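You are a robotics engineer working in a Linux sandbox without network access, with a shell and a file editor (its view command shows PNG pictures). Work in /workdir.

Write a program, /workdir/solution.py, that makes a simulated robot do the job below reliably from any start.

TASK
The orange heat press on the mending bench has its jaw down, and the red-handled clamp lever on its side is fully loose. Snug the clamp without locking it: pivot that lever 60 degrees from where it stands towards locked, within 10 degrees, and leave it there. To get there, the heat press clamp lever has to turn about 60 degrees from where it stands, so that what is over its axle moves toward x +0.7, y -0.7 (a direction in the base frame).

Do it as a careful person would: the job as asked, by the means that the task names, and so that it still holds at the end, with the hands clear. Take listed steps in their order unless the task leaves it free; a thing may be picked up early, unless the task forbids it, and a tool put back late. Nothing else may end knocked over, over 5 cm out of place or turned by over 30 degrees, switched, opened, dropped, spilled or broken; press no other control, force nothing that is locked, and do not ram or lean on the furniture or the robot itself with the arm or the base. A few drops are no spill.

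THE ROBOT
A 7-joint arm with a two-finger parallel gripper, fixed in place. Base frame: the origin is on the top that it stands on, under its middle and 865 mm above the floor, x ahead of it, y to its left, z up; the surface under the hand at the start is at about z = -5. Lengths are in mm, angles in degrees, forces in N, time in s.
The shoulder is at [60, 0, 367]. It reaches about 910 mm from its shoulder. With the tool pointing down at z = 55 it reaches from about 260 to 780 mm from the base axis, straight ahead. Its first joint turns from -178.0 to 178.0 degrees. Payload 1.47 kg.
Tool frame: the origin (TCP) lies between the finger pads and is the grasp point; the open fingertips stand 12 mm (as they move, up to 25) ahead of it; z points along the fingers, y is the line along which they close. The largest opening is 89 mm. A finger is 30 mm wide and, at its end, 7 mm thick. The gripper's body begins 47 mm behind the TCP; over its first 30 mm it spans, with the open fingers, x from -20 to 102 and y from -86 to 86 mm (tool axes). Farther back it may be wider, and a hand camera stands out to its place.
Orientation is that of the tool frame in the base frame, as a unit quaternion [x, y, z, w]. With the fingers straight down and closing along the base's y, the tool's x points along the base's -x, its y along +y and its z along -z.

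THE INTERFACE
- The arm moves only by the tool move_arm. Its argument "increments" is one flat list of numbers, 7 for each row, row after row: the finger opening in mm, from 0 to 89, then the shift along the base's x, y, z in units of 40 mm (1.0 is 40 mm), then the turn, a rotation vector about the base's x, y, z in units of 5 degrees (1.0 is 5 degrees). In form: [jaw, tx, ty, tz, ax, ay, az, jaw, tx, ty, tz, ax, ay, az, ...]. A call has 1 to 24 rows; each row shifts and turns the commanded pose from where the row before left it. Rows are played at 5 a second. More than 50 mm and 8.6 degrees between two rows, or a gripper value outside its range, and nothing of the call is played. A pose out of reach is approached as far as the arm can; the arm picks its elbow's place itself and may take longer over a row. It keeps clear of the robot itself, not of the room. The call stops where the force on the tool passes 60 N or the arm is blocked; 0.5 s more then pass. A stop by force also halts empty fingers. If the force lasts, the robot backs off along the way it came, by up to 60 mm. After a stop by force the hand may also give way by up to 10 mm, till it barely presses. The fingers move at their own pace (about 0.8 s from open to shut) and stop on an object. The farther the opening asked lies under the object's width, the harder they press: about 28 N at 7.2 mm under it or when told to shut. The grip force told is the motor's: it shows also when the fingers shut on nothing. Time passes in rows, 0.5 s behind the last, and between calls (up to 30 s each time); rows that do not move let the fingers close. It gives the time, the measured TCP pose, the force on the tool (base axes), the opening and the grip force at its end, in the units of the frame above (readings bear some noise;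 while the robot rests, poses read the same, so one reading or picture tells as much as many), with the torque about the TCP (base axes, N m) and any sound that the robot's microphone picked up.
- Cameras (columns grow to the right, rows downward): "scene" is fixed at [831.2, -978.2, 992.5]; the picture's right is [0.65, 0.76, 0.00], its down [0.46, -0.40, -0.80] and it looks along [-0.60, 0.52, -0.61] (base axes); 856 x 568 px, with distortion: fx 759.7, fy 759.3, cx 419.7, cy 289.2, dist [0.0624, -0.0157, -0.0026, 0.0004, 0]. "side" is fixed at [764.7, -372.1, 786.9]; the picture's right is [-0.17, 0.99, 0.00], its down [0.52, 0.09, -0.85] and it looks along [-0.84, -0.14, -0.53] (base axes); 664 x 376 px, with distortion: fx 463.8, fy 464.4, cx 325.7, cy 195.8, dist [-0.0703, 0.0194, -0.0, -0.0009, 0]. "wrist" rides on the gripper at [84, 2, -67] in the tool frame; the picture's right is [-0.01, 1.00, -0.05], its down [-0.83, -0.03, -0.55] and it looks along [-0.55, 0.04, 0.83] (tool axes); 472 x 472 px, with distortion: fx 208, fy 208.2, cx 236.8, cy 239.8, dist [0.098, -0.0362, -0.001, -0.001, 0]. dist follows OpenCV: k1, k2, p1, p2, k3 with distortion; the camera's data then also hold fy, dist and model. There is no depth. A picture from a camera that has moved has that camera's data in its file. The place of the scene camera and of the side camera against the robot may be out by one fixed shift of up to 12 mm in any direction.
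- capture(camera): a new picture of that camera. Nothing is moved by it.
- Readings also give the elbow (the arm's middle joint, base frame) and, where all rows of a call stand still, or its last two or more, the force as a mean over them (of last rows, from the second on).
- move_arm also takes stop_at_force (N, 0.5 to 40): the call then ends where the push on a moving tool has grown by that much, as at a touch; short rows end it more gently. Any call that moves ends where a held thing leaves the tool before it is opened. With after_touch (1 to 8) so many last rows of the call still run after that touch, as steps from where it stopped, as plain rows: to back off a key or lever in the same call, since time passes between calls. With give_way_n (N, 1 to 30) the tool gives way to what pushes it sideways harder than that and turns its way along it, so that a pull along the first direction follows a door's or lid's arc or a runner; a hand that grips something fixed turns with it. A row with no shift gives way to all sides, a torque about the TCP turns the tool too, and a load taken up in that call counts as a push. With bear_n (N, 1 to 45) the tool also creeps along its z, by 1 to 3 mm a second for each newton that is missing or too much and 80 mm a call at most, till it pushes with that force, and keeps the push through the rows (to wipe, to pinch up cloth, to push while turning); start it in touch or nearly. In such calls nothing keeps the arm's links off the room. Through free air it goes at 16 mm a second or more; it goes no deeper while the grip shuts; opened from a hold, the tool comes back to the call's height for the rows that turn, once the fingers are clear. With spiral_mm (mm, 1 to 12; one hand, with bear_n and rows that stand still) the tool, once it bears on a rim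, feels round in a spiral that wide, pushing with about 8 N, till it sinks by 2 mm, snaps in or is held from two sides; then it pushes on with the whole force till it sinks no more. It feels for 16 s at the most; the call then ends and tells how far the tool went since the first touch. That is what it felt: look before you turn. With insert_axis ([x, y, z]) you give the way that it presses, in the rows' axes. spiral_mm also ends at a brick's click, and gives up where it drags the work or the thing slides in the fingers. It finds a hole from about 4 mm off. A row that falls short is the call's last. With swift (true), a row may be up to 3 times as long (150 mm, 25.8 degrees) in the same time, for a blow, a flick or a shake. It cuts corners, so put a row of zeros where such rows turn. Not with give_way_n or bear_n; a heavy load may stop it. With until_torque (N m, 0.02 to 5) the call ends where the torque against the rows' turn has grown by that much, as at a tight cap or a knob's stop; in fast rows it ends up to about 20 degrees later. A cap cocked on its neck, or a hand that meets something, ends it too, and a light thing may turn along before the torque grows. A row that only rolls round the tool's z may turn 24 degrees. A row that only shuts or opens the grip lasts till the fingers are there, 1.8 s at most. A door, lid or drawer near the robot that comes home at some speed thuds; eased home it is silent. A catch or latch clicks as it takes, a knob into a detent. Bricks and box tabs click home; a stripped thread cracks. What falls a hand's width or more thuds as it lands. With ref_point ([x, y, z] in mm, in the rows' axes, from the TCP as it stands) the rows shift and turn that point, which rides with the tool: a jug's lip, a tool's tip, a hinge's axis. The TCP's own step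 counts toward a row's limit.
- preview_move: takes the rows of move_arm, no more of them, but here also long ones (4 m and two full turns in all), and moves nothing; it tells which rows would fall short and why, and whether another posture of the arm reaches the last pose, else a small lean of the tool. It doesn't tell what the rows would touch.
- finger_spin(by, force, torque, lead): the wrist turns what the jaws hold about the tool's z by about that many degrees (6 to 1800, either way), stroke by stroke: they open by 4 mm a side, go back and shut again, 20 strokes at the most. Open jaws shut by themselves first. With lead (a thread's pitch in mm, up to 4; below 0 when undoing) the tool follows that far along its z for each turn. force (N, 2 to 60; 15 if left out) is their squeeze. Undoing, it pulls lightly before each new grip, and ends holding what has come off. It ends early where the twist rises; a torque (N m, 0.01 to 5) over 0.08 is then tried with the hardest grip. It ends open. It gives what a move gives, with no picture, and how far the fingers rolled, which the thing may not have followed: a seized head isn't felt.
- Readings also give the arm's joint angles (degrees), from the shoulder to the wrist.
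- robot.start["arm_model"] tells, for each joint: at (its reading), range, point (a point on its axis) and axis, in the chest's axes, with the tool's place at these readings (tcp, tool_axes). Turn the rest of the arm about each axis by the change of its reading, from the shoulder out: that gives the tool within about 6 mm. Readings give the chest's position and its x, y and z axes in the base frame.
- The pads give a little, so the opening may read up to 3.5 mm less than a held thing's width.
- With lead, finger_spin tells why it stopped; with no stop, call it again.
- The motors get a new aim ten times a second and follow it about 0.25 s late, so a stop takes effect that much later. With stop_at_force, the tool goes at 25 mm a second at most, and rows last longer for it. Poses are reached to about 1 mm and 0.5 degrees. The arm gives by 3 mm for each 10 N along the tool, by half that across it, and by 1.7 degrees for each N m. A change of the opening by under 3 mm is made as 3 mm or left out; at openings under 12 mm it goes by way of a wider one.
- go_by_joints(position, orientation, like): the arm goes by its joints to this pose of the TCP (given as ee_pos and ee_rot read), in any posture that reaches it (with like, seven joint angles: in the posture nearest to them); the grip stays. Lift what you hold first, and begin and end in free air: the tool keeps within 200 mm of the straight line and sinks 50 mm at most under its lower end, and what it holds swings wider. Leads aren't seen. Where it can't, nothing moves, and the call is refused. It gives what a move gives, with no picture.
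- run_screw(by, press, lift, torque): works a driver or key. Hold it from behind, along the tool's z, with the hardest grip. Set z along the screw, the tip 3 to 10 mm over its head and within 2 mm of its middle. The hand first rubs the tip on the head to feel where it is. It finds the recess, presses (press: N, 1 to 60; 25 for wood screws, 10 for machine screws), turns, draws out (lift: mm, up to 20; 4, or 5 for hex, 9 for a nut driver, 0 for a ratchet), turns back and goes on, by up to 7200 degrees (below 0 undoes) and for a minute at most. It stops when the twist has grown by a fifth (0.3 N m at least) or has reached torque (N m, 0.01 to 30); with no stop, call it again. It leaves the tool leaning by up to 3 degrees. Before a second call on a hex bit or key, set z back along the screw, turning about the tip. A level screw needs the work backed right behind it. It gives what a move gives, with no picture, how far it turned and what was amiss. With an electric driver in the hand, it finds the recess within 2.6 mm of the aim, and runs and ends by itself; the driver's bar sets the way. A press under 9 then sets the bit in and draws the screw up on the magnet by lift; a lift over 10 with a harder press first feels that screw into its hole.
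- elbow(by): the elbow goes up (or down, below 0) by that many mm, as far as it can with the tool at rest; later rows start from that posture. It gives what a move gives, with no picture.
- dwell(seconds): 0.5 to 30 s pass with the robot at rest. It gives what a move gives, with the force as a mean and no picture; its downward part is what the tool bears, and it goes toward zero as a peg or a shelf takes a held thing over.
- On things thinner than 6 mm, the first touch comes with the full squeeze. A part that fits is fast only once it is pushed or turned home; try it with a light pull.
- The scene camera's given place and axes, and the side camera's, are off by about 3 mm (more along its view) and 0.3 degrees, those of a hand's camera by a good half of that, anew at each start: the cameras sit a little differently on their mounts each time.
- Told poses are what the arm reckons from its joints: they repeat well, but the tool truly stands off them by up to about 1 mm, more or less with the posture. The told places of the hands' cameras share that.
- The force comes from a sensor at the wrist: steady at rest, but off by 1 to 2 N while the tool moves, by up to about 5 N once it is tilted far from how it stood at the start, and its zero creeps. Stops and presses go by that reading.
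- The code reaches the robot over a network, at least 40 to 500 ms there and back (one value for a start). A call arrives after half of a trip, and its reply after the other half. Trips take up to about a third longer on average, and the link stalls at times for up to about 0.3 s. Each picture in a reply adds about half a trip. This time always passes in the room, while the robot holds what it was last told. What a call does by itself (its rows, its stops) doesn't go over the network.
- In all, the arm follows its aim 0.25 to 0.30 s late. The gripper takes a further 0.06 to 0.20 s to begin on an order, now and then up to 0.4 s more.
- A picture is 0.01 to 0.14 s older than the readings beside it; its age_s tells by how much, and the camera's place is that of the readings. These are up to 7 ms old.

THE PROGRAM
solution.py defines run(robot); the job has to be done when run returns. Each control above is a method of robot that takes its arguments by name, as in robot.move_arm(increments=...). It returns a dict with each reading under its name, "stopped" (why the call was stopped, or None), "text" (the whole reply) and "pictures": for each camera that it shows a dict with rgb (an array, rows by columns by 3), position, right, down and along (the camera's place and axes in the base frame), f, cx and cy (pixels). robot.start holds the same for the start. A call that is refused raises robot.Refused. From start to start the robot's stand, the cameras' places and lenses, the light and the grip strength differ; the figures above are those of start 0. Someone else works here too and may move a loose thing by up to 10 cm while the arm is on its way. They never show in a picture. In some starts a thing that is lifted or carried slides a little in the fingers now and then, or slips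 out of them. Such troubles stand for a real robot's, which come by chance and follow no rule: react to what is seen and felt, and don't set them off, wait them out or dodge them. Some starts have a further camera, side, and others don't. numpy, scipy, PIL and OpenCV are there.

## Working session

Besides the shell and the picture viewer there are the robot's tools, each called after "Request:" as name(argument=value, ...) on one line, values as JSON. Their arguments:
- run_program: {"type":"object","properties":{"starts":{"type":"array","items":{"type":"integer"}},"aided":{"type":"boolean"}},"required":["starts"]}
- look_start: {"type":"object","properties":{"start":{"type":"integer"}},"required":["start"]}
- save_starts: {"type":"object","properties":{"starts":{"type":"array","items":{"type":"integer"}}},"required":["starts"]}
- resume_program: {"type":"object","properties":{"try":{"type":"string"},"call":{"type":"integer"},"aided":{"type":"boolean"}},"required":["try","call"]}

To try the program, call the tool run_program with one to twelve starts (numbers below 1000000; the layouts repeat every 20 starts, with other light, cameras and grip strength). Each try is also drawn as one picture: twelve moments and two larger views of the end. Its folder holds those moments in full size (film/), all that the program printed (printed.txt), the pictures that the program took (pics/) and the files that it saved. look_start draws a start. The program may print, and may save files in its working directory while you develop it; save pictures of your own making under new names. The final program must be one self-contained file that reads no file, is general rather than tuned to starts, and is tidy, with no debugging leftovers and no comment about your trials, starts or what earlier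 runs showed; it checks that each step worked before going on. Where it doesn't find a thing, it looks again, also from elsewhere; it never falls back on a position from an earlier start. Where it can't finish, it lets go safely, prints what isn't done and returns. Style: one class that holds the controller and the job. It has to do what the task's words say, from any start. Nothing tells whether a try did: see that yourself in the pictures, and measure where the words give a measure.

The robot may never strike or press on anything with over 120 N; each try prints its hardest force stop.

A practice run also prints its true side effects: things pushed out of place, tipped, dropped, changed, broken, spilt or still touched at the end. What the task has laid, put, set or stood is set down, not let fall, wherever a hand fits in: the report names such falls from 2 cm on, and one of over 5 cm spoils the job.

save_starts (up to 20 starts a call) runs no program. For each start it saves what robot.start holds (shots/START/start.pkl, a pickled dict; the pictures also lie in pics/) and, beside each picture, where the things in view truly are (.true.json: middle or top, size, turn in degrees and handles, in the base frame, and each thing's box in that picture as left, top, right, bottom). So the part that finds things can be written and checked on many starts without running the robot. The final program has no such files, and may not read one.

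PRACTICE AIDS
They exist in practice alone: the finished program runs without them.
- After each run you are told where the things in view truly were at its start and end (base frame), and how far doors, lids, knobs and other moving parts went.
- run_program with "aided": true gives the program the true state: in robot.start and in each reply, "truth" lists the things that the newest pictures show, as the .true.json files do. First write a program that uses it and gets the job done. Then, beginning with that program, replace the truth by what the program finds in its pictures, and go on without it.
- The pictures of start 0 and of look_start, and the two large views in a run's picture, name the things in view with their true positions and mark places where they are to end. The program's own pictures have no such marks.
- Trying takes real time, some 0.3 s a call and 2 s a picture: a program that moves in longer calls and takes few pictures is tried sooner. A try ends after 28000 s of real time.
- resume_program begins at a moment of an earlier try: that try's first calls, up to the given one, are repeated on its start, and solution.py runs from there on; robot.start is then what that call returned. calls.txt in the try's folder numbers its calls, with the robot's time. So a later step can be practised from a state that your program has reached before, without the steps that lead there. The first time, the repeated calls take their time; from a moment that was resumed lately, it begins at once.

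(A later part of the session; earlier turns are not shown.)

View /workdir/runs/011_start12120/film.png

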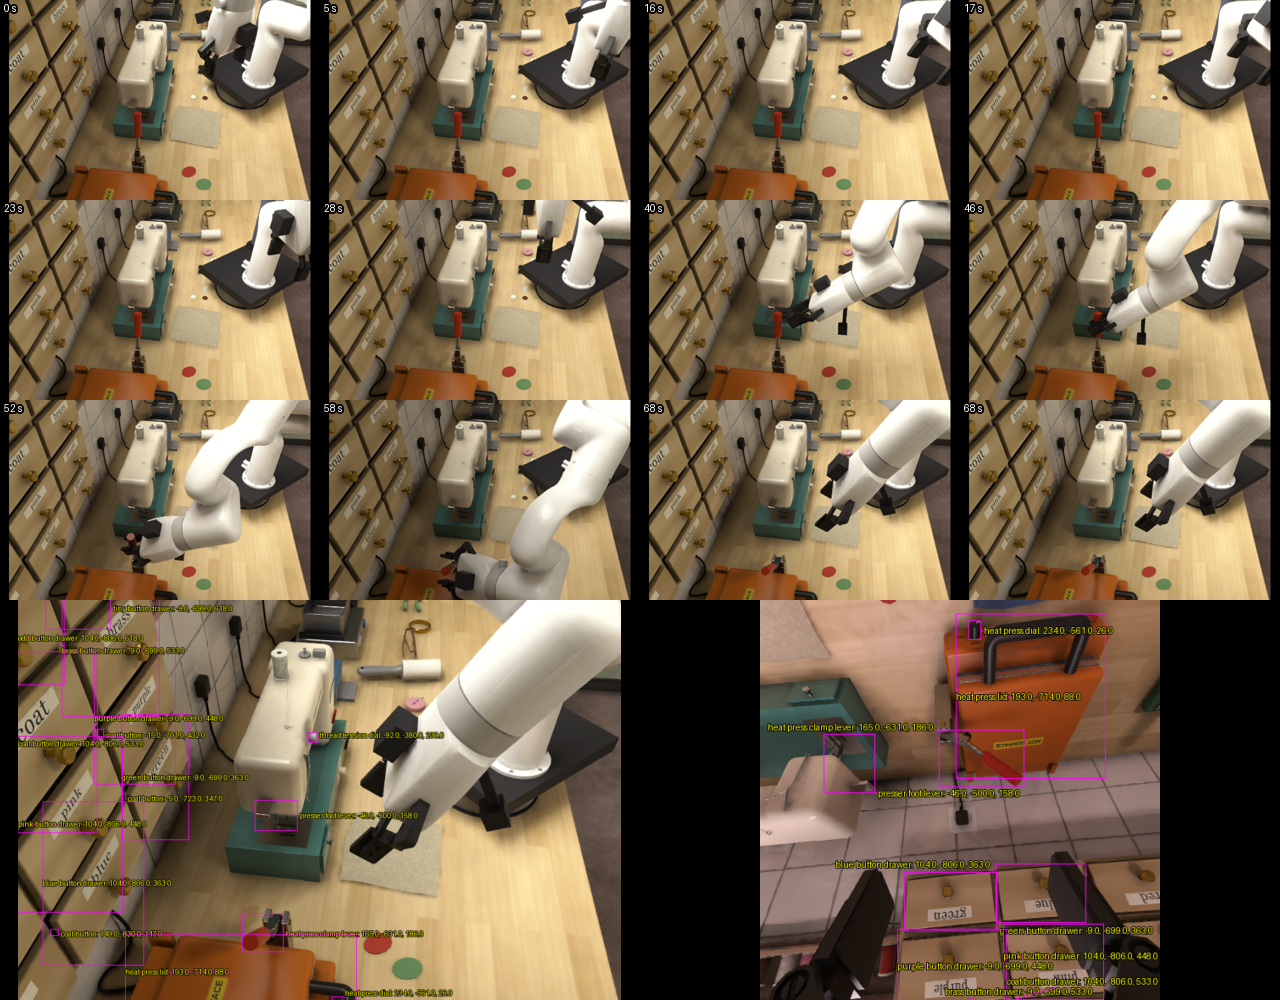

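Request:
run_program(starts=[20101,31203,42304,53405,64506,75608,86709,97818])

```text
start 20101: the program ran to its end; ended at 56 s after 33 calls; force stops 0; side effects: none; picture: runs/012_start20101/film.png
truly, at the start (base frame, mm): heat press clamp lever middle [586.0, 70.0, 209.0], turned to 100.0 degrees (shut 0.0, open 100.0); thread tension dial middle [385.0, -116.0, 231.0], turned to 90.0 degrees (shut 0.0, open 180.0); presser foot lever middle [507.0, -74.0, 160.0], slid to 0.2 (shut 0.0, open 15.0); needle bar middle [466.0, -89.0, 125.0], slid to -0.0 (shut 0.0, open 14.0); purple button drawer middle [708.0, -47.0, 449.0], slid to 0.0 (shut 0.0, open 110.0); green button drawer middle [708.0, -47.0, 364.0], slid to 0.0 (shut 0.0, open 110.0); coat button middle [693.0, -90.0, 348.0], turned -140.0 degrees; thread spool middle [350.0, -257.0, 291.0], turned 134.0 degrees; coat button middle [726.0, -50.0, 433.0], turned -103.0 degrees; brass button drawer middle [708.0, -47.0, 534.0], slid to 0.0 (shut 0.0, open 110.0); coat button middle [720.0, -80.0, 433.0], turned -101.0 degrees; shuttle cover middle [418.0, -39.0, 37.0], turned to -0.0 degrees (shut 0.0, open 80.0); tiny button drawer middle [708.0, -47.0, 619.0], slid to 0.0 (shut 0.0, open 110.0); bobbin winder middle [259.0, -277.0, 274.0], slid to 0.0 (shut 0.0, open 14.0); thread spool middle [662.0, -206.0, 461.0], turned -138.0 degrees; thread spool middle [631.0, -235.0, 461.0], turned -135.0 degrees
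truly, at the end (base frame, mm): heat press clamp lever middle [647.0, 130.0, 187.0], turned to 41.1 degrees (shut 0.0, open 100.0); green button drawer middle [708.0, -47.0, 364.0], slid to 0.0 (shut 0.0, open 110.0); purple button drawer middle [708.0, -47.0, 449.0], slid to 0.0 (shut 0.0, open 110.0); coat button middle [726.0, -50.0, 433.0], turned -103.0 degrees; blue button drawer middle [819.0, 61.0, 364.0], slid to 0.0 (shut 0.0, open 110.0); pink button drawer middle [819.0, 61.0, 449.0], slid to 0.0 (shut 0.0, open 110.0); coat button middle [845.0, 105.0, 348.0], turned -126.0 degrees; brass button drawer middle [708.0, -47.0, 534.0], slid to 0.0 (shut 0.0, open 110.0); coat button middle [693.0, -90.0, 348.0], turned -140.0 degrees; coat button middle [720.0, -80.0, 433.0], turned -101.0 degrees; shirt button middle [840.0, 54.0, 348.0], turned -132.0 degrees; coat button drawer middle [819.0, 61.0, 534.0], slid to 0.0 (shut 0.0, open 110.0); presser foot lever middle [507.0, -74.0, 160.0], slid to 0.2 (shut 0.0, open 15.0); heat press lid middle [732.0, 154.0, 89.0], turned to -0.2 degrees (shut 0.0, open 62.0); heat press dial middle [581.0, 202.0, 27.0], turned to 0.0 degrees (shut 0.0, open 200.0); tiny button drawer middle [708.0, -47.0, 619.0], slid to 0.0 (shut 0.0, open 110.0)
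truly, parts that move: heat press clamp lever turns from 0 (shut) to 100 (open) degrees: 100 at the start, 41.1 to 100 on the way, 41.1 at the end; thread tension dial turns from 0 (shut) to 180 (open) degrees: 90 at the start, 90 to 90 on the way, 90 at the end; presser foot lever slides from 0 (shut) to 15 (open) mm: 0.2 at the start, 0.2 to 0.2 on the way, 0.2 at the end; needle bar slides from 0 (shut) to 14 (open) mm: -0 at the start, -0 to -0 on the way, -0 at the end; purple button drawer slides from 0 (shut) to 110 (open) mm: 0 at the start, 0 to 0 on the way, 0 at the end; green button drawer slides from 0 (shut) to 110 (open) mm: 0 at the start, 0 to 0 on the way, 0 at the end; brass button drawer slides from 0 (shut) to 110 (open) mm: 0 at the start, 0 to 0 on the way, 0 at the end; shuttle cover turns from 0 (shut) to 80 (open) degrees: -0 at the start, -0 to -0 on the way, -0 at the end
Done: the clamp lever has turned 58.7 of 60 degrees.

start 31203: the program ran to its end; ended at 52 s after 33 calls; force stops 0; side effects: none; picture: runs/012_start31203/film.png
truly, at the start (base frame, mm): heat press clamp lever middle [579.0, -4.0, 212.0], turned to 100.0 degrees (shut 0.0, open 100.0); thread tension dial middle [366.0, -175.0, 234.0], turned to 90.0 degrees (shut 0.0, open 180.0); presser foot lever middle [490.0, -143.0, 162.0], slid to 0.2 (shut 0.0, open 15.0); needle bar middle [448.0, -154.0, 127.0], slid to -0.0 (shut 0.0, open 14.0); purple button drawer middle [693.0, -130.0, 451.0], slid to 0.0 (shut 0.0, open 110.0); green button drawer middle [693.0, -130.0, 366.0], slid to 0.0 (shut 0.0, open 110.0); brass button drawer middle [693.0, -130.0, 536.0], slid to 0.0 (shut 0.0, open 110.0); iron-on patch middle [453.0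, 151.0, 0.0], turned 150.0 degrees; shuttle cover middle [404.0, -101.0, 39.0], turned to -0.0 degrees (shut 0.0, open 80.0); thread spool middle [321.0, -313.0, 294.0], turned 130.0 degrees; heat press dial middle [584.0, 128.0, 30.0], turned to 0.0 degrees (shut 0.0, open 200.0); iron-on patch middle [511.0, 156.0, 0.0], turned -180.0 degrees; tiny button drawer middle [693.0, -130.0, 621.0], slid to 0.0 (shut 0.0, open 110.0); cocktail napkin middle [292.0, -34.0, -1.0], its own corners [[311.0, 93.0, -1.0], [168.0, -12.0, -1.0], [272.0, -156.0, -1.0], [415.0, -51.0, -1.0]], 100% lying open
truly, at the end (base frame, mm): heat press clamp lever middle [644.0, 51.0, 190.0], turned to 41.7 degrees (shut 0.0, open 100.0); green button drawer middle [693.0, -130.0, 366.0], slid to 0.0 (shut 0.0, open 110.0); purple button drawer middle [693.0, -130.0, 451.0], slid to 0.0 (shut 0.0, open 110.0); blue button drawer middle [811.0, -30.0, 366.0], slid to 0.0 (shut 0.0, open 110.0); pink button drawer middle [811.0, -30.0, 451.0], slid to 0.0 (shut 0.0, open 110.0); brass button drawer middle [693.0, -130.0, 536.0], slid to 0.0 (shut 0.0, open 110.0); coat button drawer middle [811.0, -30.0, 536.0], slid to 0.0 (shut 0.0, open 110.0); presser foot lever middle [490.0, -143.0, 162.0], slid to 0.2 (shut 0.0, open 15.0); heat press lid middle [731.0, 70.0, 91.0], turned to -0.2 degrees (shut 0.0, open 62.0); heat press dial middle [584.0, 128.0, 30.0], turned to 0.0 degrees (shut 0.0, open 200.0); tiny button drawer middle [693.0, -130.0, 621.0], slid to 0.0 (shut 0.0, open 110.0); odd button drawer middle [811.0, -30.0, 621.0], slid to 0.0 (shut 0.0, open 110.0); thread tension dial middle [366.0, -175.0, 234.0], turned to 90.0 degrees (shut 0.0, open 180.0); red button drawer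 middle [930.0, 70.0, 366.0], slid to 0.0 (shut 0.0, open 110.0); yellow button drawer middle [930.0, 70.0, 451.0], slid to 0.0 (shut 0.0, open 110.0); iron-on patch middle [511.0, 156.0, 0.0], turned -180.0 degrees
truly, parts that move: heat press clamp lever turns from 0 (shut) to 100 (open) degrees: 100 at the start, 41.7 to 100 on the way, 41.7 at the end; thread tension dial turns from 0 (shut) to 180 (open) degrees: 90 at the start, 90 to 90 on the way, 90 at the end; presser foot lever slides from 0 (shut) to 15 (open) mm: 0.2 at the start, 0.2 to 0.2 on the way, 0.2 at the end; needle bar slides from 0 (shut) to 14 (open) mm: -0 at the start, -0 to -0 on the way, -0 at the end; purple button drawer slides from 0 (shut) to 110 (open) mm: 0 at the start, 0 to 0 on the way, 0 at the end; green button drawer slides from 0 (shut) to 110 (open) mm: 0 at the start, 0 to 0 on the way, 0 at the end; brass button drawer slides from 0 (shut) to 110 (open) mm: 0 at the start, 0 to 0 on the way, 0 at the end; shuttle cover turns from 0 (shut) to 80 (open) degrees: -0 at the start, -0 to -0 on the way, -0 at the end
Done: the clamp lever has turned 58.6 of 60 degrees.

start 42304: the program ran to its end; ended at 49 s after 33 calls; force stops 0; side effects: none; picture: runs/012_start42304/film.png
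truly, at the start (base frame, mm): heat press clamp lever middle [524.0, 45.0, 211.0], turned to 100.0 degrees (shut 0.0, open 100.0); coat button middle [623.0, -102.0, 435.0], turned -153.0 degrees; purple button drawer middle [649.0, -69.0, 450.0], slid to 0.0 (shut 0.0, open 110.0); thread tension dial middle [328.0, -146.0, 233.0], turned to 90.0 degrees (shut 0.0, open 180.0); brass button drawer middle [649.0, -69.0, 535.0], slid to 0.0 (shut 0.0, open 110.0); coat button middle [660.0, -76.0, 435.0], turned -120.0 degrees; green button drawer middle [649.0, -69.0, 365.0], slid to 0.0 (shut 0.0, open 110.0); coat button middle [673.0, -48.0, 435.0], turned -127.0 degrees; coat button middle [654.0, -115.0, 520.0], turned -163.0 degrees; shirt button middle [676.0, -48.0, 520.0], turned -113.0 degrees; coat button middle [671.0, -56.0, 350.0], turned -107.0 degrees; thread spool middle [608.0, -229.0, 463.0], turned -136.0 degrees; thread spool middle [577.0, -259.0, 463.0], turned -133.0 degrees; tiny button drawer middle [649.0, -69.0, 620.0], slid to 0.0 (shut 0.0, open 110.0); presser foot lever middle [449.0, -102.0, 161.0], slid to 0.2 (shut 0.0, open 15.0); thread spool middle [603.0, -231.0, 553.0], turned -124.0 degrees
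truly, at the end (base frame, mm): heat press clamp lever middle [584.0, 106.0, 188.0], turned to 40.7 degrees (shut 0.0, open 100.0); coat button middle [673.0, -48.0, 435.0], turned -127.0 degrees; green button drawer middle [649.0, -69.0, 365.0], slid to 0.0 (shut 0.0, open 110.0); purple button drawer middle [649.0, -69.0, 450.0], slid to 0.0 (shut 0.0, open 110.0); coat button middle [671.0, -56.0, 350.0], turned -107.0 degrees; coat button middle [660.0, -76.0, 435.0], turned -120.0 degrees; blue button drawer middle [757.0, 42.0, 365.0], slid to 0.0 (shut 0.0, open 110.0); coat button middle [623.0, -102.0, 435.0], turned -153.0 degrees; pink button drawer middle [757.0, 42.0, 450.0], slid to 0.0 (shut 0.0, open 110.0); shirt button middle [676.0, -48.0, 520.0], turned -113.0 degrees; brass button drawer middle [649.0, -69.0, 535.0], slid to 0.0 (shut 0.0, open 110.0); coat button drawer middle [757.0, 42.0, 535.0], slid to 0.0 (shut 0.0, open 110.0); presser foot lever middle [449.0, -102.0, 161.0], slid to 0.2 (shut 0.0, open 15.0); coat button middle [654.0, -115.0, 520.0], turned -163.0 degrees; heat press lid middle [667.0, 133.0, 90.0], turned to -0.2 degrees (shut 0.0, open 62.0); heat press dial middle [516.0, 177.0, 29.0], turned to 0.0 degrees (shut 0.0, open 200.0)
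truly, parts that move: heat press clamp lever turns from 0 (shut) to 100 (open) degrees: 100 at the start, 40.7 to 100 on the way, 40.7 at the end; purple button drawer slides from 0 (shut) to 110 (open) mm: 0 at the start, 0 to 0 on the way, 0 at the end; thread tension dial turns from 0 (shut) to 180 (open) degrees: 90 at the start, 90 to 90 on the way, 90 at the end; brass button drawer slides from 0 (shut) to 110 (open) mm: 0 at the start, 0 to 0 on the way, 0 at the end; green button drawer slides from 0 (shut) to 110 (open) mm: 0 at the start, 0 to 0 on the way, 0 at the end; tiny button drawer slides from 0 (shut) to 110 (open) mm: 0 at the start, 0 to 0 on the way, 0 at the end; presser foot lever slides from 0 (shut) to 15 (open) mm: 0.2 at the start, 0.2 to 0.2 on the way, 0.2 at the end; pink button drawer slides from 0 (shut) to 110 (open) mm: 0 at the start, 0 to 0 on the way, 0 at the end
Done: the clamp lever has turned 59.0 of 60 degrees.

start 53405: the program ran to its end; ended at 55 s after 34 calls; force stops 0; side effects: none; picture: runs/012_start53405/film.png
truly, at the start (base frame, mm): heat press clamp lever middle [95.0, -575.0, 212.0], turned to 100.0 degrees (shut 0.0, open 100.0)
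truly, at the end (base frame, mm): heat press clamp lever middle [160.0, -633.0, 188.0], turned to 39.7 degrees (shut 0.0, open 100.0); green button drawer middle [-13.0, -705.0, 366.0], slid to 0.0 (shut 0.0, open 110.0); purple button drawer middle [-13.0, -705.0, 451.0], slid to 0.0 (shut 0.0, open 110.0); blue button drawer middle [103.0, -808.0, 366.0], slid to 0.0 (shut 0.0, open 110.0); pink button drawer middle [103.0, -808.0, 451.0], slid to 0.0 (shut 0.0, open 110.0); brass button drawer middle [-13.0, -705.0, 536.0], slid to 0.0 (shut 0.0, open 110.0); coat button drawer middle [103.0, -808.0, 536.0], slid to 0.0 (shut 0.0, open 110.0); presser foot lever middle [-55.0, -507.0, 162.0], slid to 0.2 (shut 0.0, open 15.0); heat press lid middle [190.0, -714.0, 91.0], turned to -0.2 degrees (shut 0.0, open 62.0); heat press dial middle [226.0, -560.0, 30.0], turned to 0.0 degrees (shut 0.0, open 200.0); tiny button drawer middle [-13.0, -705.0, 621.0], slid to 0.0 (shut 0.0, open 110.0); odd button drawer middle [103.0, -808.0, 621.0], slid to 0.0 (shut 0.0, open 110.0); thread tension dial middle [-105.0, -388.0, 234.0], turned to 90.0 degrees (shut 0.0, open 180.0); red button drawer middle [219.0, -911.0, 366.0], slid to 0.0 (shut 0.0, open 110.0); yellow button drawer middle [219.0, -911.0, 451.0], slid to 0.0 (shut 0.0, open 110.0); needle bar middle [-72.0, -467.0, 127.0], slid to -0.0 (shut 0.0, open 14.0)
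truly, parts that move: heat press clamp lever turns from 0 (shut) to 100 (open) degrees: 100 at the start, 39.7 to 100 on the way, 39.7 at the end; thread tension dial turns from 0 (shut) to 180 (open) degrees: 90 at the start, 90 to 90 on the way, 90 at the end; purple button drawer slides from 0 (shut) to 110 (open) mm: 0 at the start, 0 to 0 on the way, 0 at the end; presser foot lever slides from 0 (shut) to 15 (open) mm: 0.2 at the start, 0.2 to 0.2 on the way, 0.2 at the end; green button drawer slides from 0 (shut) to 110 (open) mm: 0 at the start, 0 to 0 on the way, 0 at the end; brass button drawer slides from 0 (shut) to 110 (open) mm: 0 at the start, 0 to 0 on the way, 0 at the end; tiny button drawer slides from 0 (shut) to 110 (open) mm: 0 at the start, 0 to 0 on the way, 0 at the end; heat press dial turns from 0 (shut) to 200 (open) degrees: 0 at the start, 0 to 0 on the way, 0 at the end
Done: the clamp lever has turned 60.0 of 60 degrees.

start 64506: the program ran to its end; ended at 53 s after 33 calls; force stops 0; side effects: none; picture: runs/012_start64506/film.png
truly, at the start (base frame, mm): heat press clamp lever middle [597.0, 58.0, 205.0], turned to 100.0 degrees (shut 0.0, open 100.0); thread tension dial middle [383.0, -113.0, 227.0], turned to 90.0 degrees (shut 0.0, open 180.0); thread spool middle [338.0, -251.0, 287.0], turned 130.0 degrees; purple button drawer middle [710.0, -68.0, 445.0], slid to 0.0 (shut 0.0, open 110.0); brass button drawer middle [710.0, -68.0, 530.0], slid to 0.0 (shut 0.0, open 110.0); presser foot lever middle [507.0, -81.0, 155.0], slid to 0.2 (shut 0.0, open 15.0); green button drawer middle [710.0, -68.0, 360.0], slid to 0.0 (shut 0.0, open 110.0); thread spool middle [620.0, -250.0, 457.0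], turned -139.0 degrees; thread spool middle [591.0, -272.0, 457.0], turned -142.0 degrees; thread spool middle [653.0, -223.0, 457.0], turned -142.0 degrees; thread spool middle [562.0, -295.0, 457.0], turned -142.0 degrees; tiny button drawer middle [710.0, -68.0, 615.0], slid to 0.0 (shut 0.0, open 110.0); thread spool middle [615.0, -254.0, 547.0], turned -143.0 degrees; thread spool middle [648.0, -225.0, 547.0], turned -129.0 degrees; needle bar middle [466.0, -92.0, 120.0], slid to -0.0 (shut 0.0, open 14.0); thread spool middle [577.0, -284.0, 547.0], turned -139.0 degrees
truly, at the end (base frame, mm): heat press clamp lever middle [663.0, 113.0, 182.0], turned to 40.6 degrees (shut 0.0, open 100.0); green button drawer middle [710.0, -68.0, 360.0], slid to 0.0 (shut 0.0, open 110.0); purple button drawer middle [710.0, -68.0, 445.0], slid to 0.0 (shut 0.0, open 110.0); blue button drawer middle [828.0, 32.0, 360.0], slid to 0.0 (shut 0.0, open 110.0); pink button drawer middle [828.0, 32.0, 445.0], slid to 0.0 (shut 0.0, open 110.0); brass button drawer middle [710.0, -68.0, 530.0], slid to 0.0 (shut 0.0, open 110.0); coat button drawer middle [828.0, 32.0, 530.0], slid to 0.0 (shut 0.0, open 110.0); presser foot lever middle [507.0, -81.0, 155.0], slid to 0.2 (shut 0.0, open 15.0); heat press lid middle [748.0, 132.0, 85.0], turned to -0.2 degrees (shut 0.0, open 62.0); heat press dial middle [601.0, 190.0, 23.0], turned to 0.0 degrees (shut 0.0, open 200.0); tiny button drawer middle [710.0, -68.0, 615.0], slid to 0.0 (shut 0.0, open 110.0); thread tension dial middle [383.0, -113.0, 227.0], turned to 90.0 degrees (shut 0.0, open 180.0); odd button drawer middle [828.0, 32.0, 615.0], slid to 0.0 (shut 0.0, open 110.0); needle bar middle [466.0, -92.0, 120.0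], slid to -0.0 (shut 0.0, open 14.0); red button drawer middle [947.0, 132.0, 360.0], slid to 0.0 (shut 0.0, open 110.0); yellow button drawer middle [947.0, 132.0, 445.0], slid to 0.0 (shut 0.0, open 110.0)
truly, parts that move: heat press clamp lever turns from 0 (shut) to 100 (open) degrees: 100 at the start, 40.6 to 100 on the way, 40.6 at the end; thread tension dial turns from 0 (shut) to 180 (open) degrees: 90 at the start, 90 to 90 on the way, 90 at the end; purple button drawer slides from 0 (shut) to 110 (open) mm: 0 at the start, 0 to 0 on the way, 0 at the end; brass button drawer slides from 0 (shut) to 110 (open) mm: 0 at the start, 0 to 0 on the way, 0 at the end; presser foot lever slides from 0 (shut) to 15 (open) mm: 0.2 at the start, 0.2 to 0.2 on the way, 0.2 at the end; green button drawer slides from 0 (shut) to 110 (open) mm: 0 at the start, 0 to 0 on the way, 0 at the end; tiny button drawer slides from 0 (shut) to 110 (open) mm: 0 at the start, 0 to 0 on the way, 0 at the end; needle bar slides from 0 (shut) to 14 (open) mm: -0 at the start, -0 to -0 on the way, -0 at the end
Done: the clamp lever has turned 59.6 of 60 degrees.

start 75608: the program ran to its end; ended at 48 s after 33 calls; force stops 0; side effects: none; picture: runs/012_start75608/film.png
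truly, at the start (base frame, mm): heat press clamp lever middle [570.0, 103.0, 208.0], turned to 100.0 degrees (shut 0.0, open 100.0); thread tension dial middle [389.0, -103.0, 230.0], turned to 90.0 degrees (shut 0.0, open 180.0); purple button drawer middle [703.0, 0.0, 448.0], slid to 0.0 (shut 0.0, open 110.0); brass button drawer middle [703.0, 0.0, 533.0], slid to 0.0 (shut 0.0, open 110.0); green button drawer middle [703.0, 0.0, 363.0], slid to 0.0 (shut 0.0, open 110.0); presser foot lever middle [506.0, -49.0, 159.0], slid to 0.2 (shut 0.0, open 15.0); thread spool middle [370.0, -247.0, 290.0], turned 140.0 degrees; tiny button drawer middle [703.0, 0.0, 618.0], slid to 0.0 (shut 0.0, open 110.0); needle bar middle [467.0, -67.0, 124.0], slid to -0.0 (shut 0.0, open 14.0); thread spool middle [647.0, -195.0, 460.0], turned -129.0 degrees; thread spool middle [675.0, -163.0, 460.0], turned -132.0 degrees; thread spool middle [623.0, -223.0, 460.0], turned -132.0 degrees; thread spool middle [671.0, -166.0, 550.0], turned -119.0 degrees; thread spool middle [598.0, -250.0, 460.0], turned -132.0 degrees; thread spool middle [643.0, -200.0, 550.0], turned -133.0 degrees; thread spool middle [572.0, -279.0, 460.0], turned -121.0 degrees
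truly, at the end (base frame, mm): heat press clamp lever middle [624.0, 169.0, 186.0], turned to 41.0 degrees (shut 0.0, open 100.0); green button drawer middle [703.0, 0.0, 363.0], slid to 0.0 (shut 0.0, open 110.0); purple button drawer middle [703.0, 0.0, 448.0], slid to 0.0 (shut 0.0, open 110.0); blue button drawer middle [802.0, 119.0, 363.0], slid to 0.0 (shut 0.0, open 110.0); pink button drawer middle [802.0, 119.0, 448.0], slid to 0.0 (shut 0.0, open 110.0); brass button drawer middle [703.0, 0.0, 533.0], slid to 0.0 (shut 0.0, open 110.0); coat button drawer middle [802.0, 119.0, 533.0], slid to 0.0 (shut 0.0, open 110.0); presser foot lever middle [506.0, -49.0, 159.0], slid to 0.2 (shut 0.0, open 15.0); heat press lid middle [705.0, 203.0, 88.0], turned to -0.2 degrees (shut 0.0, open 62.0); heat press dial middle [551.0, 234.0, 26.0], turned to 0.0 degrees (shut 0.0, open 200.0); tiny button drawer middle [703.0, 0.0, 618.0], slid to 0.0 (shut 0.0, open 110.0); thread tension dial middle [389.0, -103.0, 230.0], turned to 90.0 degrees (shut 0.0, open 180.0); shirt button middle [868.0, 228.0, 517.0], turned -141.0 degrees; odd button drawer middle [802.0, 119.0, 618.0], slid to 0.0 (shut 0.0, open 110.0); needle bar middle [467.0, -67.0, 124.0], slid to -0.0 (shut 0.0, open 14.0); red button drawer middle [901.0, 239.0, 363.0], slid to 0.0 (shut 0.0, open 110.0)
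truly, parts that move: heat press clamp lever turns from 0 (shut) to 100 (open) degrees: 100 at the start, 41 to 100 on the way, 41 at the end; thread tension dial turns from 0 (shut) to 180 (open) degrees: 90 at the start, 90 to 90 on the way, 90 at the end; purple button drawer slides from 0 (shut) to 110 (open) mm: 0 at the start, 0 to 0 on the way, 0 at the end; brass button drawer slides from 0 (shut) to 110 (open) mm: 0 at the start, 0 to 0 on the way, 0 at the end; green button drawer slides from 0 (shut) to 110 (open) mm: 0 at the start, 0 to 0 on the way, 0 at the end; presser foot lever slides from 0 (shut) to 15 (open) mm: 0.2 at the start, 0.2 to 0.2 on the way, 0.2 at the end; tiny button drawer slides from 0 (shut) to 110 (open) mm: 0 at the start, 0 to 0 on the way, 0 at the end; needle bar slides from 0 (shut) to 14 (open) mm: -0 at the start, -0 to -0 on the way, -0 at the end
Done: the clamp lever has turned 59.0 of 60 degrees.

start 86709: the program ran to its end; ended at 59 s after 34 calls; force stops 0; side effects: none; picture: runs/012_start86709/film.png
truly, at the start (base frame, mm): heat press clamp lever middle [240.0, -384.0, 211.0], turned to 100.0 degrees (shut 0.0, open 100.0); purple button drawer middle [234.0, -553.0, 451.0], slid to 0.0 (shut 0.0, open 110.0); green button drawer middle [234.0, -553.0, 366.0], slid to 0.0 (shut 0.0, open 110.0); brass button drawer middle [234.0, -553.0, 536.0], slid to 0.0 (shut 0.0, open 110.0); shirt button middle [226.0, -600.0, 350.0], turned 177.0 degrees; tiny button drawer middle [234.0, -553.0, 621.0], slid to 0.0 (shut 0.0, open 110.0); thread spool middle [85.0, -625.0, 463.0], turned 174.0 degrees; thread spool middle [42.0, -621.0, 463.0], turned 177.0 degrees; thread tension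 dial middle [-32.0, -357.0, 233.0], turned to 90.0 degrees (shut 0.0, open 180.0); thread spool middle [80.0, -623.0, 553.0], turned -174.0 degrees; thread spool middle [6.0, -617.0, 463.0], turned 174.0 degrees; presser foot lever middle [80.0, -421.0, 161.0], slid to 0.2 (shut 0.0, open 15.0); pink button drawer middle [388.0, -565.0, 451.0], slid to 0.0 (shut 0.0, open 110.0); blue button drawer middle [388.0, -565.0, 366.0], slid to 0.0 (shut 0.0, open 110.0); coat button drawer middle [388.0, -565.0, 536.0], slid to 0.0 (shut 0.0, open 110.0); needle bar middle [42.0, -400.0, 126.0], slid to -0.0 (shut 0.0, open 14.0)
truly, at the end (base frame, mm): heat press clamp lever middle [326.0, -391.0, 188.0], turned to 40.6 degrees (shut 0.0, open 100.0); green button drawer middle [234.0, -553.0, 366.0], slid to 0.0 (shut 0.0, open 110.0); purple button drawer middle [234.0, -553.0, 451.0], slid to 0.0 (shut 0.0, open 110.0); blue button drawer middle [388.0, -565.0, 366.0], slid to 0.0 (shut 0.0, open 110.0); pink button drawer middle [388.0, -565.0, 451.0], slid to 0.0 (shut 0.0, open 110.0); brass button drawer middle [234.0, -553.0, 536.0], slid to 0.0 (shut 0.0, open 110.0); coat button drawer middle [388.0, -565.0, 536.0], slid to 0.0 (shut 0.0, open 110.0); shirt button middle [226.0, -600.0, 350.0], turned 177.0 degrees; presser foot lever middle [80.0, -421.0, 161.0], slid to 0.2 (shut 0.0, open 15.0); heat press lid middle [400.0, -437.0, 91.0], turned to -0.2 degrees (shut 0.0, open 62.0); heat press dial middle [335.0, -293.0, 29.0], turned to 0.0 degrees (shut 0.0, open 200.0); tiny button drawer middle [234.0, -553.0, 621.0], slid to 0.0 (shut 0.0, open 110.0); odd button drawer middle [388.0, -565.0, 621.0], slid to 0.0 (shut 0.0, open 110.0); thread tension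 dial middle [-32.0, -357.0, 233.0], turned to 90.0 degrees (shut 0.0, open 180.0); red button drawer middle [543.0, -576.0, 366.0], slid to 0.0 (shut 0.0, open 110.0); yellow button drawer middle [543.0, -576.0, 451.0], slid to 0.0 (shut 0.0, open 110.0)
truly, parts that move: heat press clamp lever turns from 0 (shut) to 100 (open) degrees: 100 at the start, 40.6 to 100 on the way, 40.6 at the end; purple button drawer slides from 0 (shut) to 110 (open) mm: 0 at the start, 0 to 0 on the way, 0 at the end; green button drawer slides from 0 (shut) to 110 (open) mm: 0 at the start, 0 to 0 on the way, 0 at the end; brass button drawer slides from 0 (shut) to 110 (open) mm: 0 at the start, 0 to 0 on the way, 0 at the end; tiny button drawer slides from 0 (shut) to 110 (open) mm: 0 at the start, 0 to 0 on the way, 0 at the end; thread tension dial turns from 0 (shut) to 180 (open) degrees: 90 at the start, 90 to 90 on the way, 90 at the end; presser foot lever slides from 0 (shut) to 15 (open) mm: 0.2 at the start, 0.2 to 0.2 on the way, 0.2 at the end; pink button drawer slides from 0 (shut) to 110 (open) mm: 0 at the start, 0 to 0 on the way, 0 at the end
Done: the clamp lever has turned 59.1 of 60 degrees.

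start 97818: the program ran to its end; ended at 47 s after 33 calls; force stops 0; side effects: none; picture: runs/012_start97818/film.png
truly, at the start (base frame, mm): heat press clamp lever middle [559.0, 74.0, 208.0], turned to 100.0 degrees (shut 0.0, open 100.0); thread tension dial middle [365.0, -119.0, 230.0], turned to 90.0 degrees (shut 0.0, open 180.0); purple button drawer middle [686.0, -38.0, 448.0], slid to 0.0 (shut 0.0, open 110.0); brass button drawer middle [686.0, -38.0, 533.0], slid to 0.0 (shut 0.0, open 110.0); green button drawer middle [686.0, -38.0, 363.0], slid to 0.0 (shut 0.0, open 110.0); tiny button drawer middle [686.0, -38.0, 618.0], slid to 0.0 (shut 0.0, open 110.0); presser foot lever middle [486.0, -73.0, 158.0], slid to 0.2 (shut 0.0, open 15.0); needle bar middle [445.0, -89.0, 124.0], slid to -0.0 (shut 0.0, open 14.0); thread spool middle [336.0, -261.0, 290.0], turned 136.0 degrees; thread spool middle [590.0, -255.0, 460.0], turned -136.0 degrees; thread spool middle [563.0, -280.0, 460.0], turned -136.0 degrees; pink button drawer middle [793.0, 74.0, 448.0], slid to 0.0 (shut 0.0, open 110.0); coat button drawer middle [793.0, 74.0, 533.0], slid to 0.0 (shut 0.0, open 110.0); thread spool middle [536.0, -308.0, 460.0], turned -125.0 degrees; blue button drawer middle [793.0, 74.0, 363.0], slid to 0.0 (shut 0.0, open 110.0); thread spool middle [537.0, -303.0, 550.0], turned -143.0 degrees
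truly, at the end (base frame, mm): heat press clamp lever middle [620.0, 137.0, 185.0], turned to 39.7 degrees (shut 0.0, open 100.0); green button drawer middle [686.0, -38.0, 363.0], slid to 0.0 (shut 0.0, open 110.0); purple button drawer middle [686.0, -38.0, 448.0], slid to 0.0 (shut 0.0, open 110.0); blue button drawer middle [793.0, 74.0, 363.0], slid to 0.0 (shut 0.0, open 110.0); pink button drawer middle [793.0, 74.0, 448.0], slid to 0.0 (shut 0.0, open 110.0); brass button drawer middle [686.0, -38.0, 533.0], slid to 0.0 (shut 0.0, open 110.0); coat button drawer middle [793.0, 74.0, 533.0], slid to 0.0 (shut 0.0, open 110.0); presser foot lever middle [486.0, -73.0, 158.0], slid to 0.2 (shut 0.0, open 15.0); heat press lid middle [702.0, 164.0, 88.0], turned to -0.2 degrees (shut 0.0, open 62.0); heat press dial middle [549.0, 206.0, 26.0], turned to 0.0 degrees (shut 0.0, open 200.0); tiny button drawer middle [686.0, -38.0, 618.0], slid to 0.0 (shut 0.0, open 110.0); thread tension dial middle [365.0, -119.0, 230.0], turned to 90.0 degrees (shut 0.0, open 180.0); odd button drawer middle [793.0, 74.0, 618.0], slid to 0.0 (shut 0.0, open 110.0); red button drawer middle [900.0, 186.0, 363.0], slid to 0.0 (shut 0.0, open 110.0); yellow button drawer middle [900.0, 186.0, 448.0], slid to 0.0 (shut 0.0, open 110.0); needle bar middle [445.0, -89.0, 124.0], slid to -0.0 (shut 0.0, open 14.0)
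truly, parts that move: heat press clamp lever turns from 0 (shut) to 100 (open) degrees: 100 at the start, 39.7 to 100 on the way, 39.7 at the end; thread tension dial turns from 0 (shut) to 180 (open) degrees: 90 at the start, 90 to 90 on the way, 90 at the end; purple button drawer slides from 0 (shut) to 110 (open) mm: 0 at the start, 0 to 0 on the way, 0 at the end; brass button drawer slides from 0 (shut) to 110 (open) mm: 0 at the start, 0 to 0 on the way, 0 at the end; green button drawer slides from 0 (shut) to 110 (open) mm: 0 at the start, 0 to 0 on the way, 0 at the end; tiny button drawer slides from 0 (shut) to 110 (open) mm: 0 at the start, 0 to 0 on the way, 0 at the end; presser foot lever slides from 0 (shut) to 15 (open) mm: 0.2 at the start, 0.2 to 0.2 on the way, 0.2 at the end; needle bar slides from 0 (shut) to 14 (open) mm: -0 at the start, -0 to -0 on the way, -0 at the end
Done: the clamp lever has turned 60.4 of 60 degrees.
```

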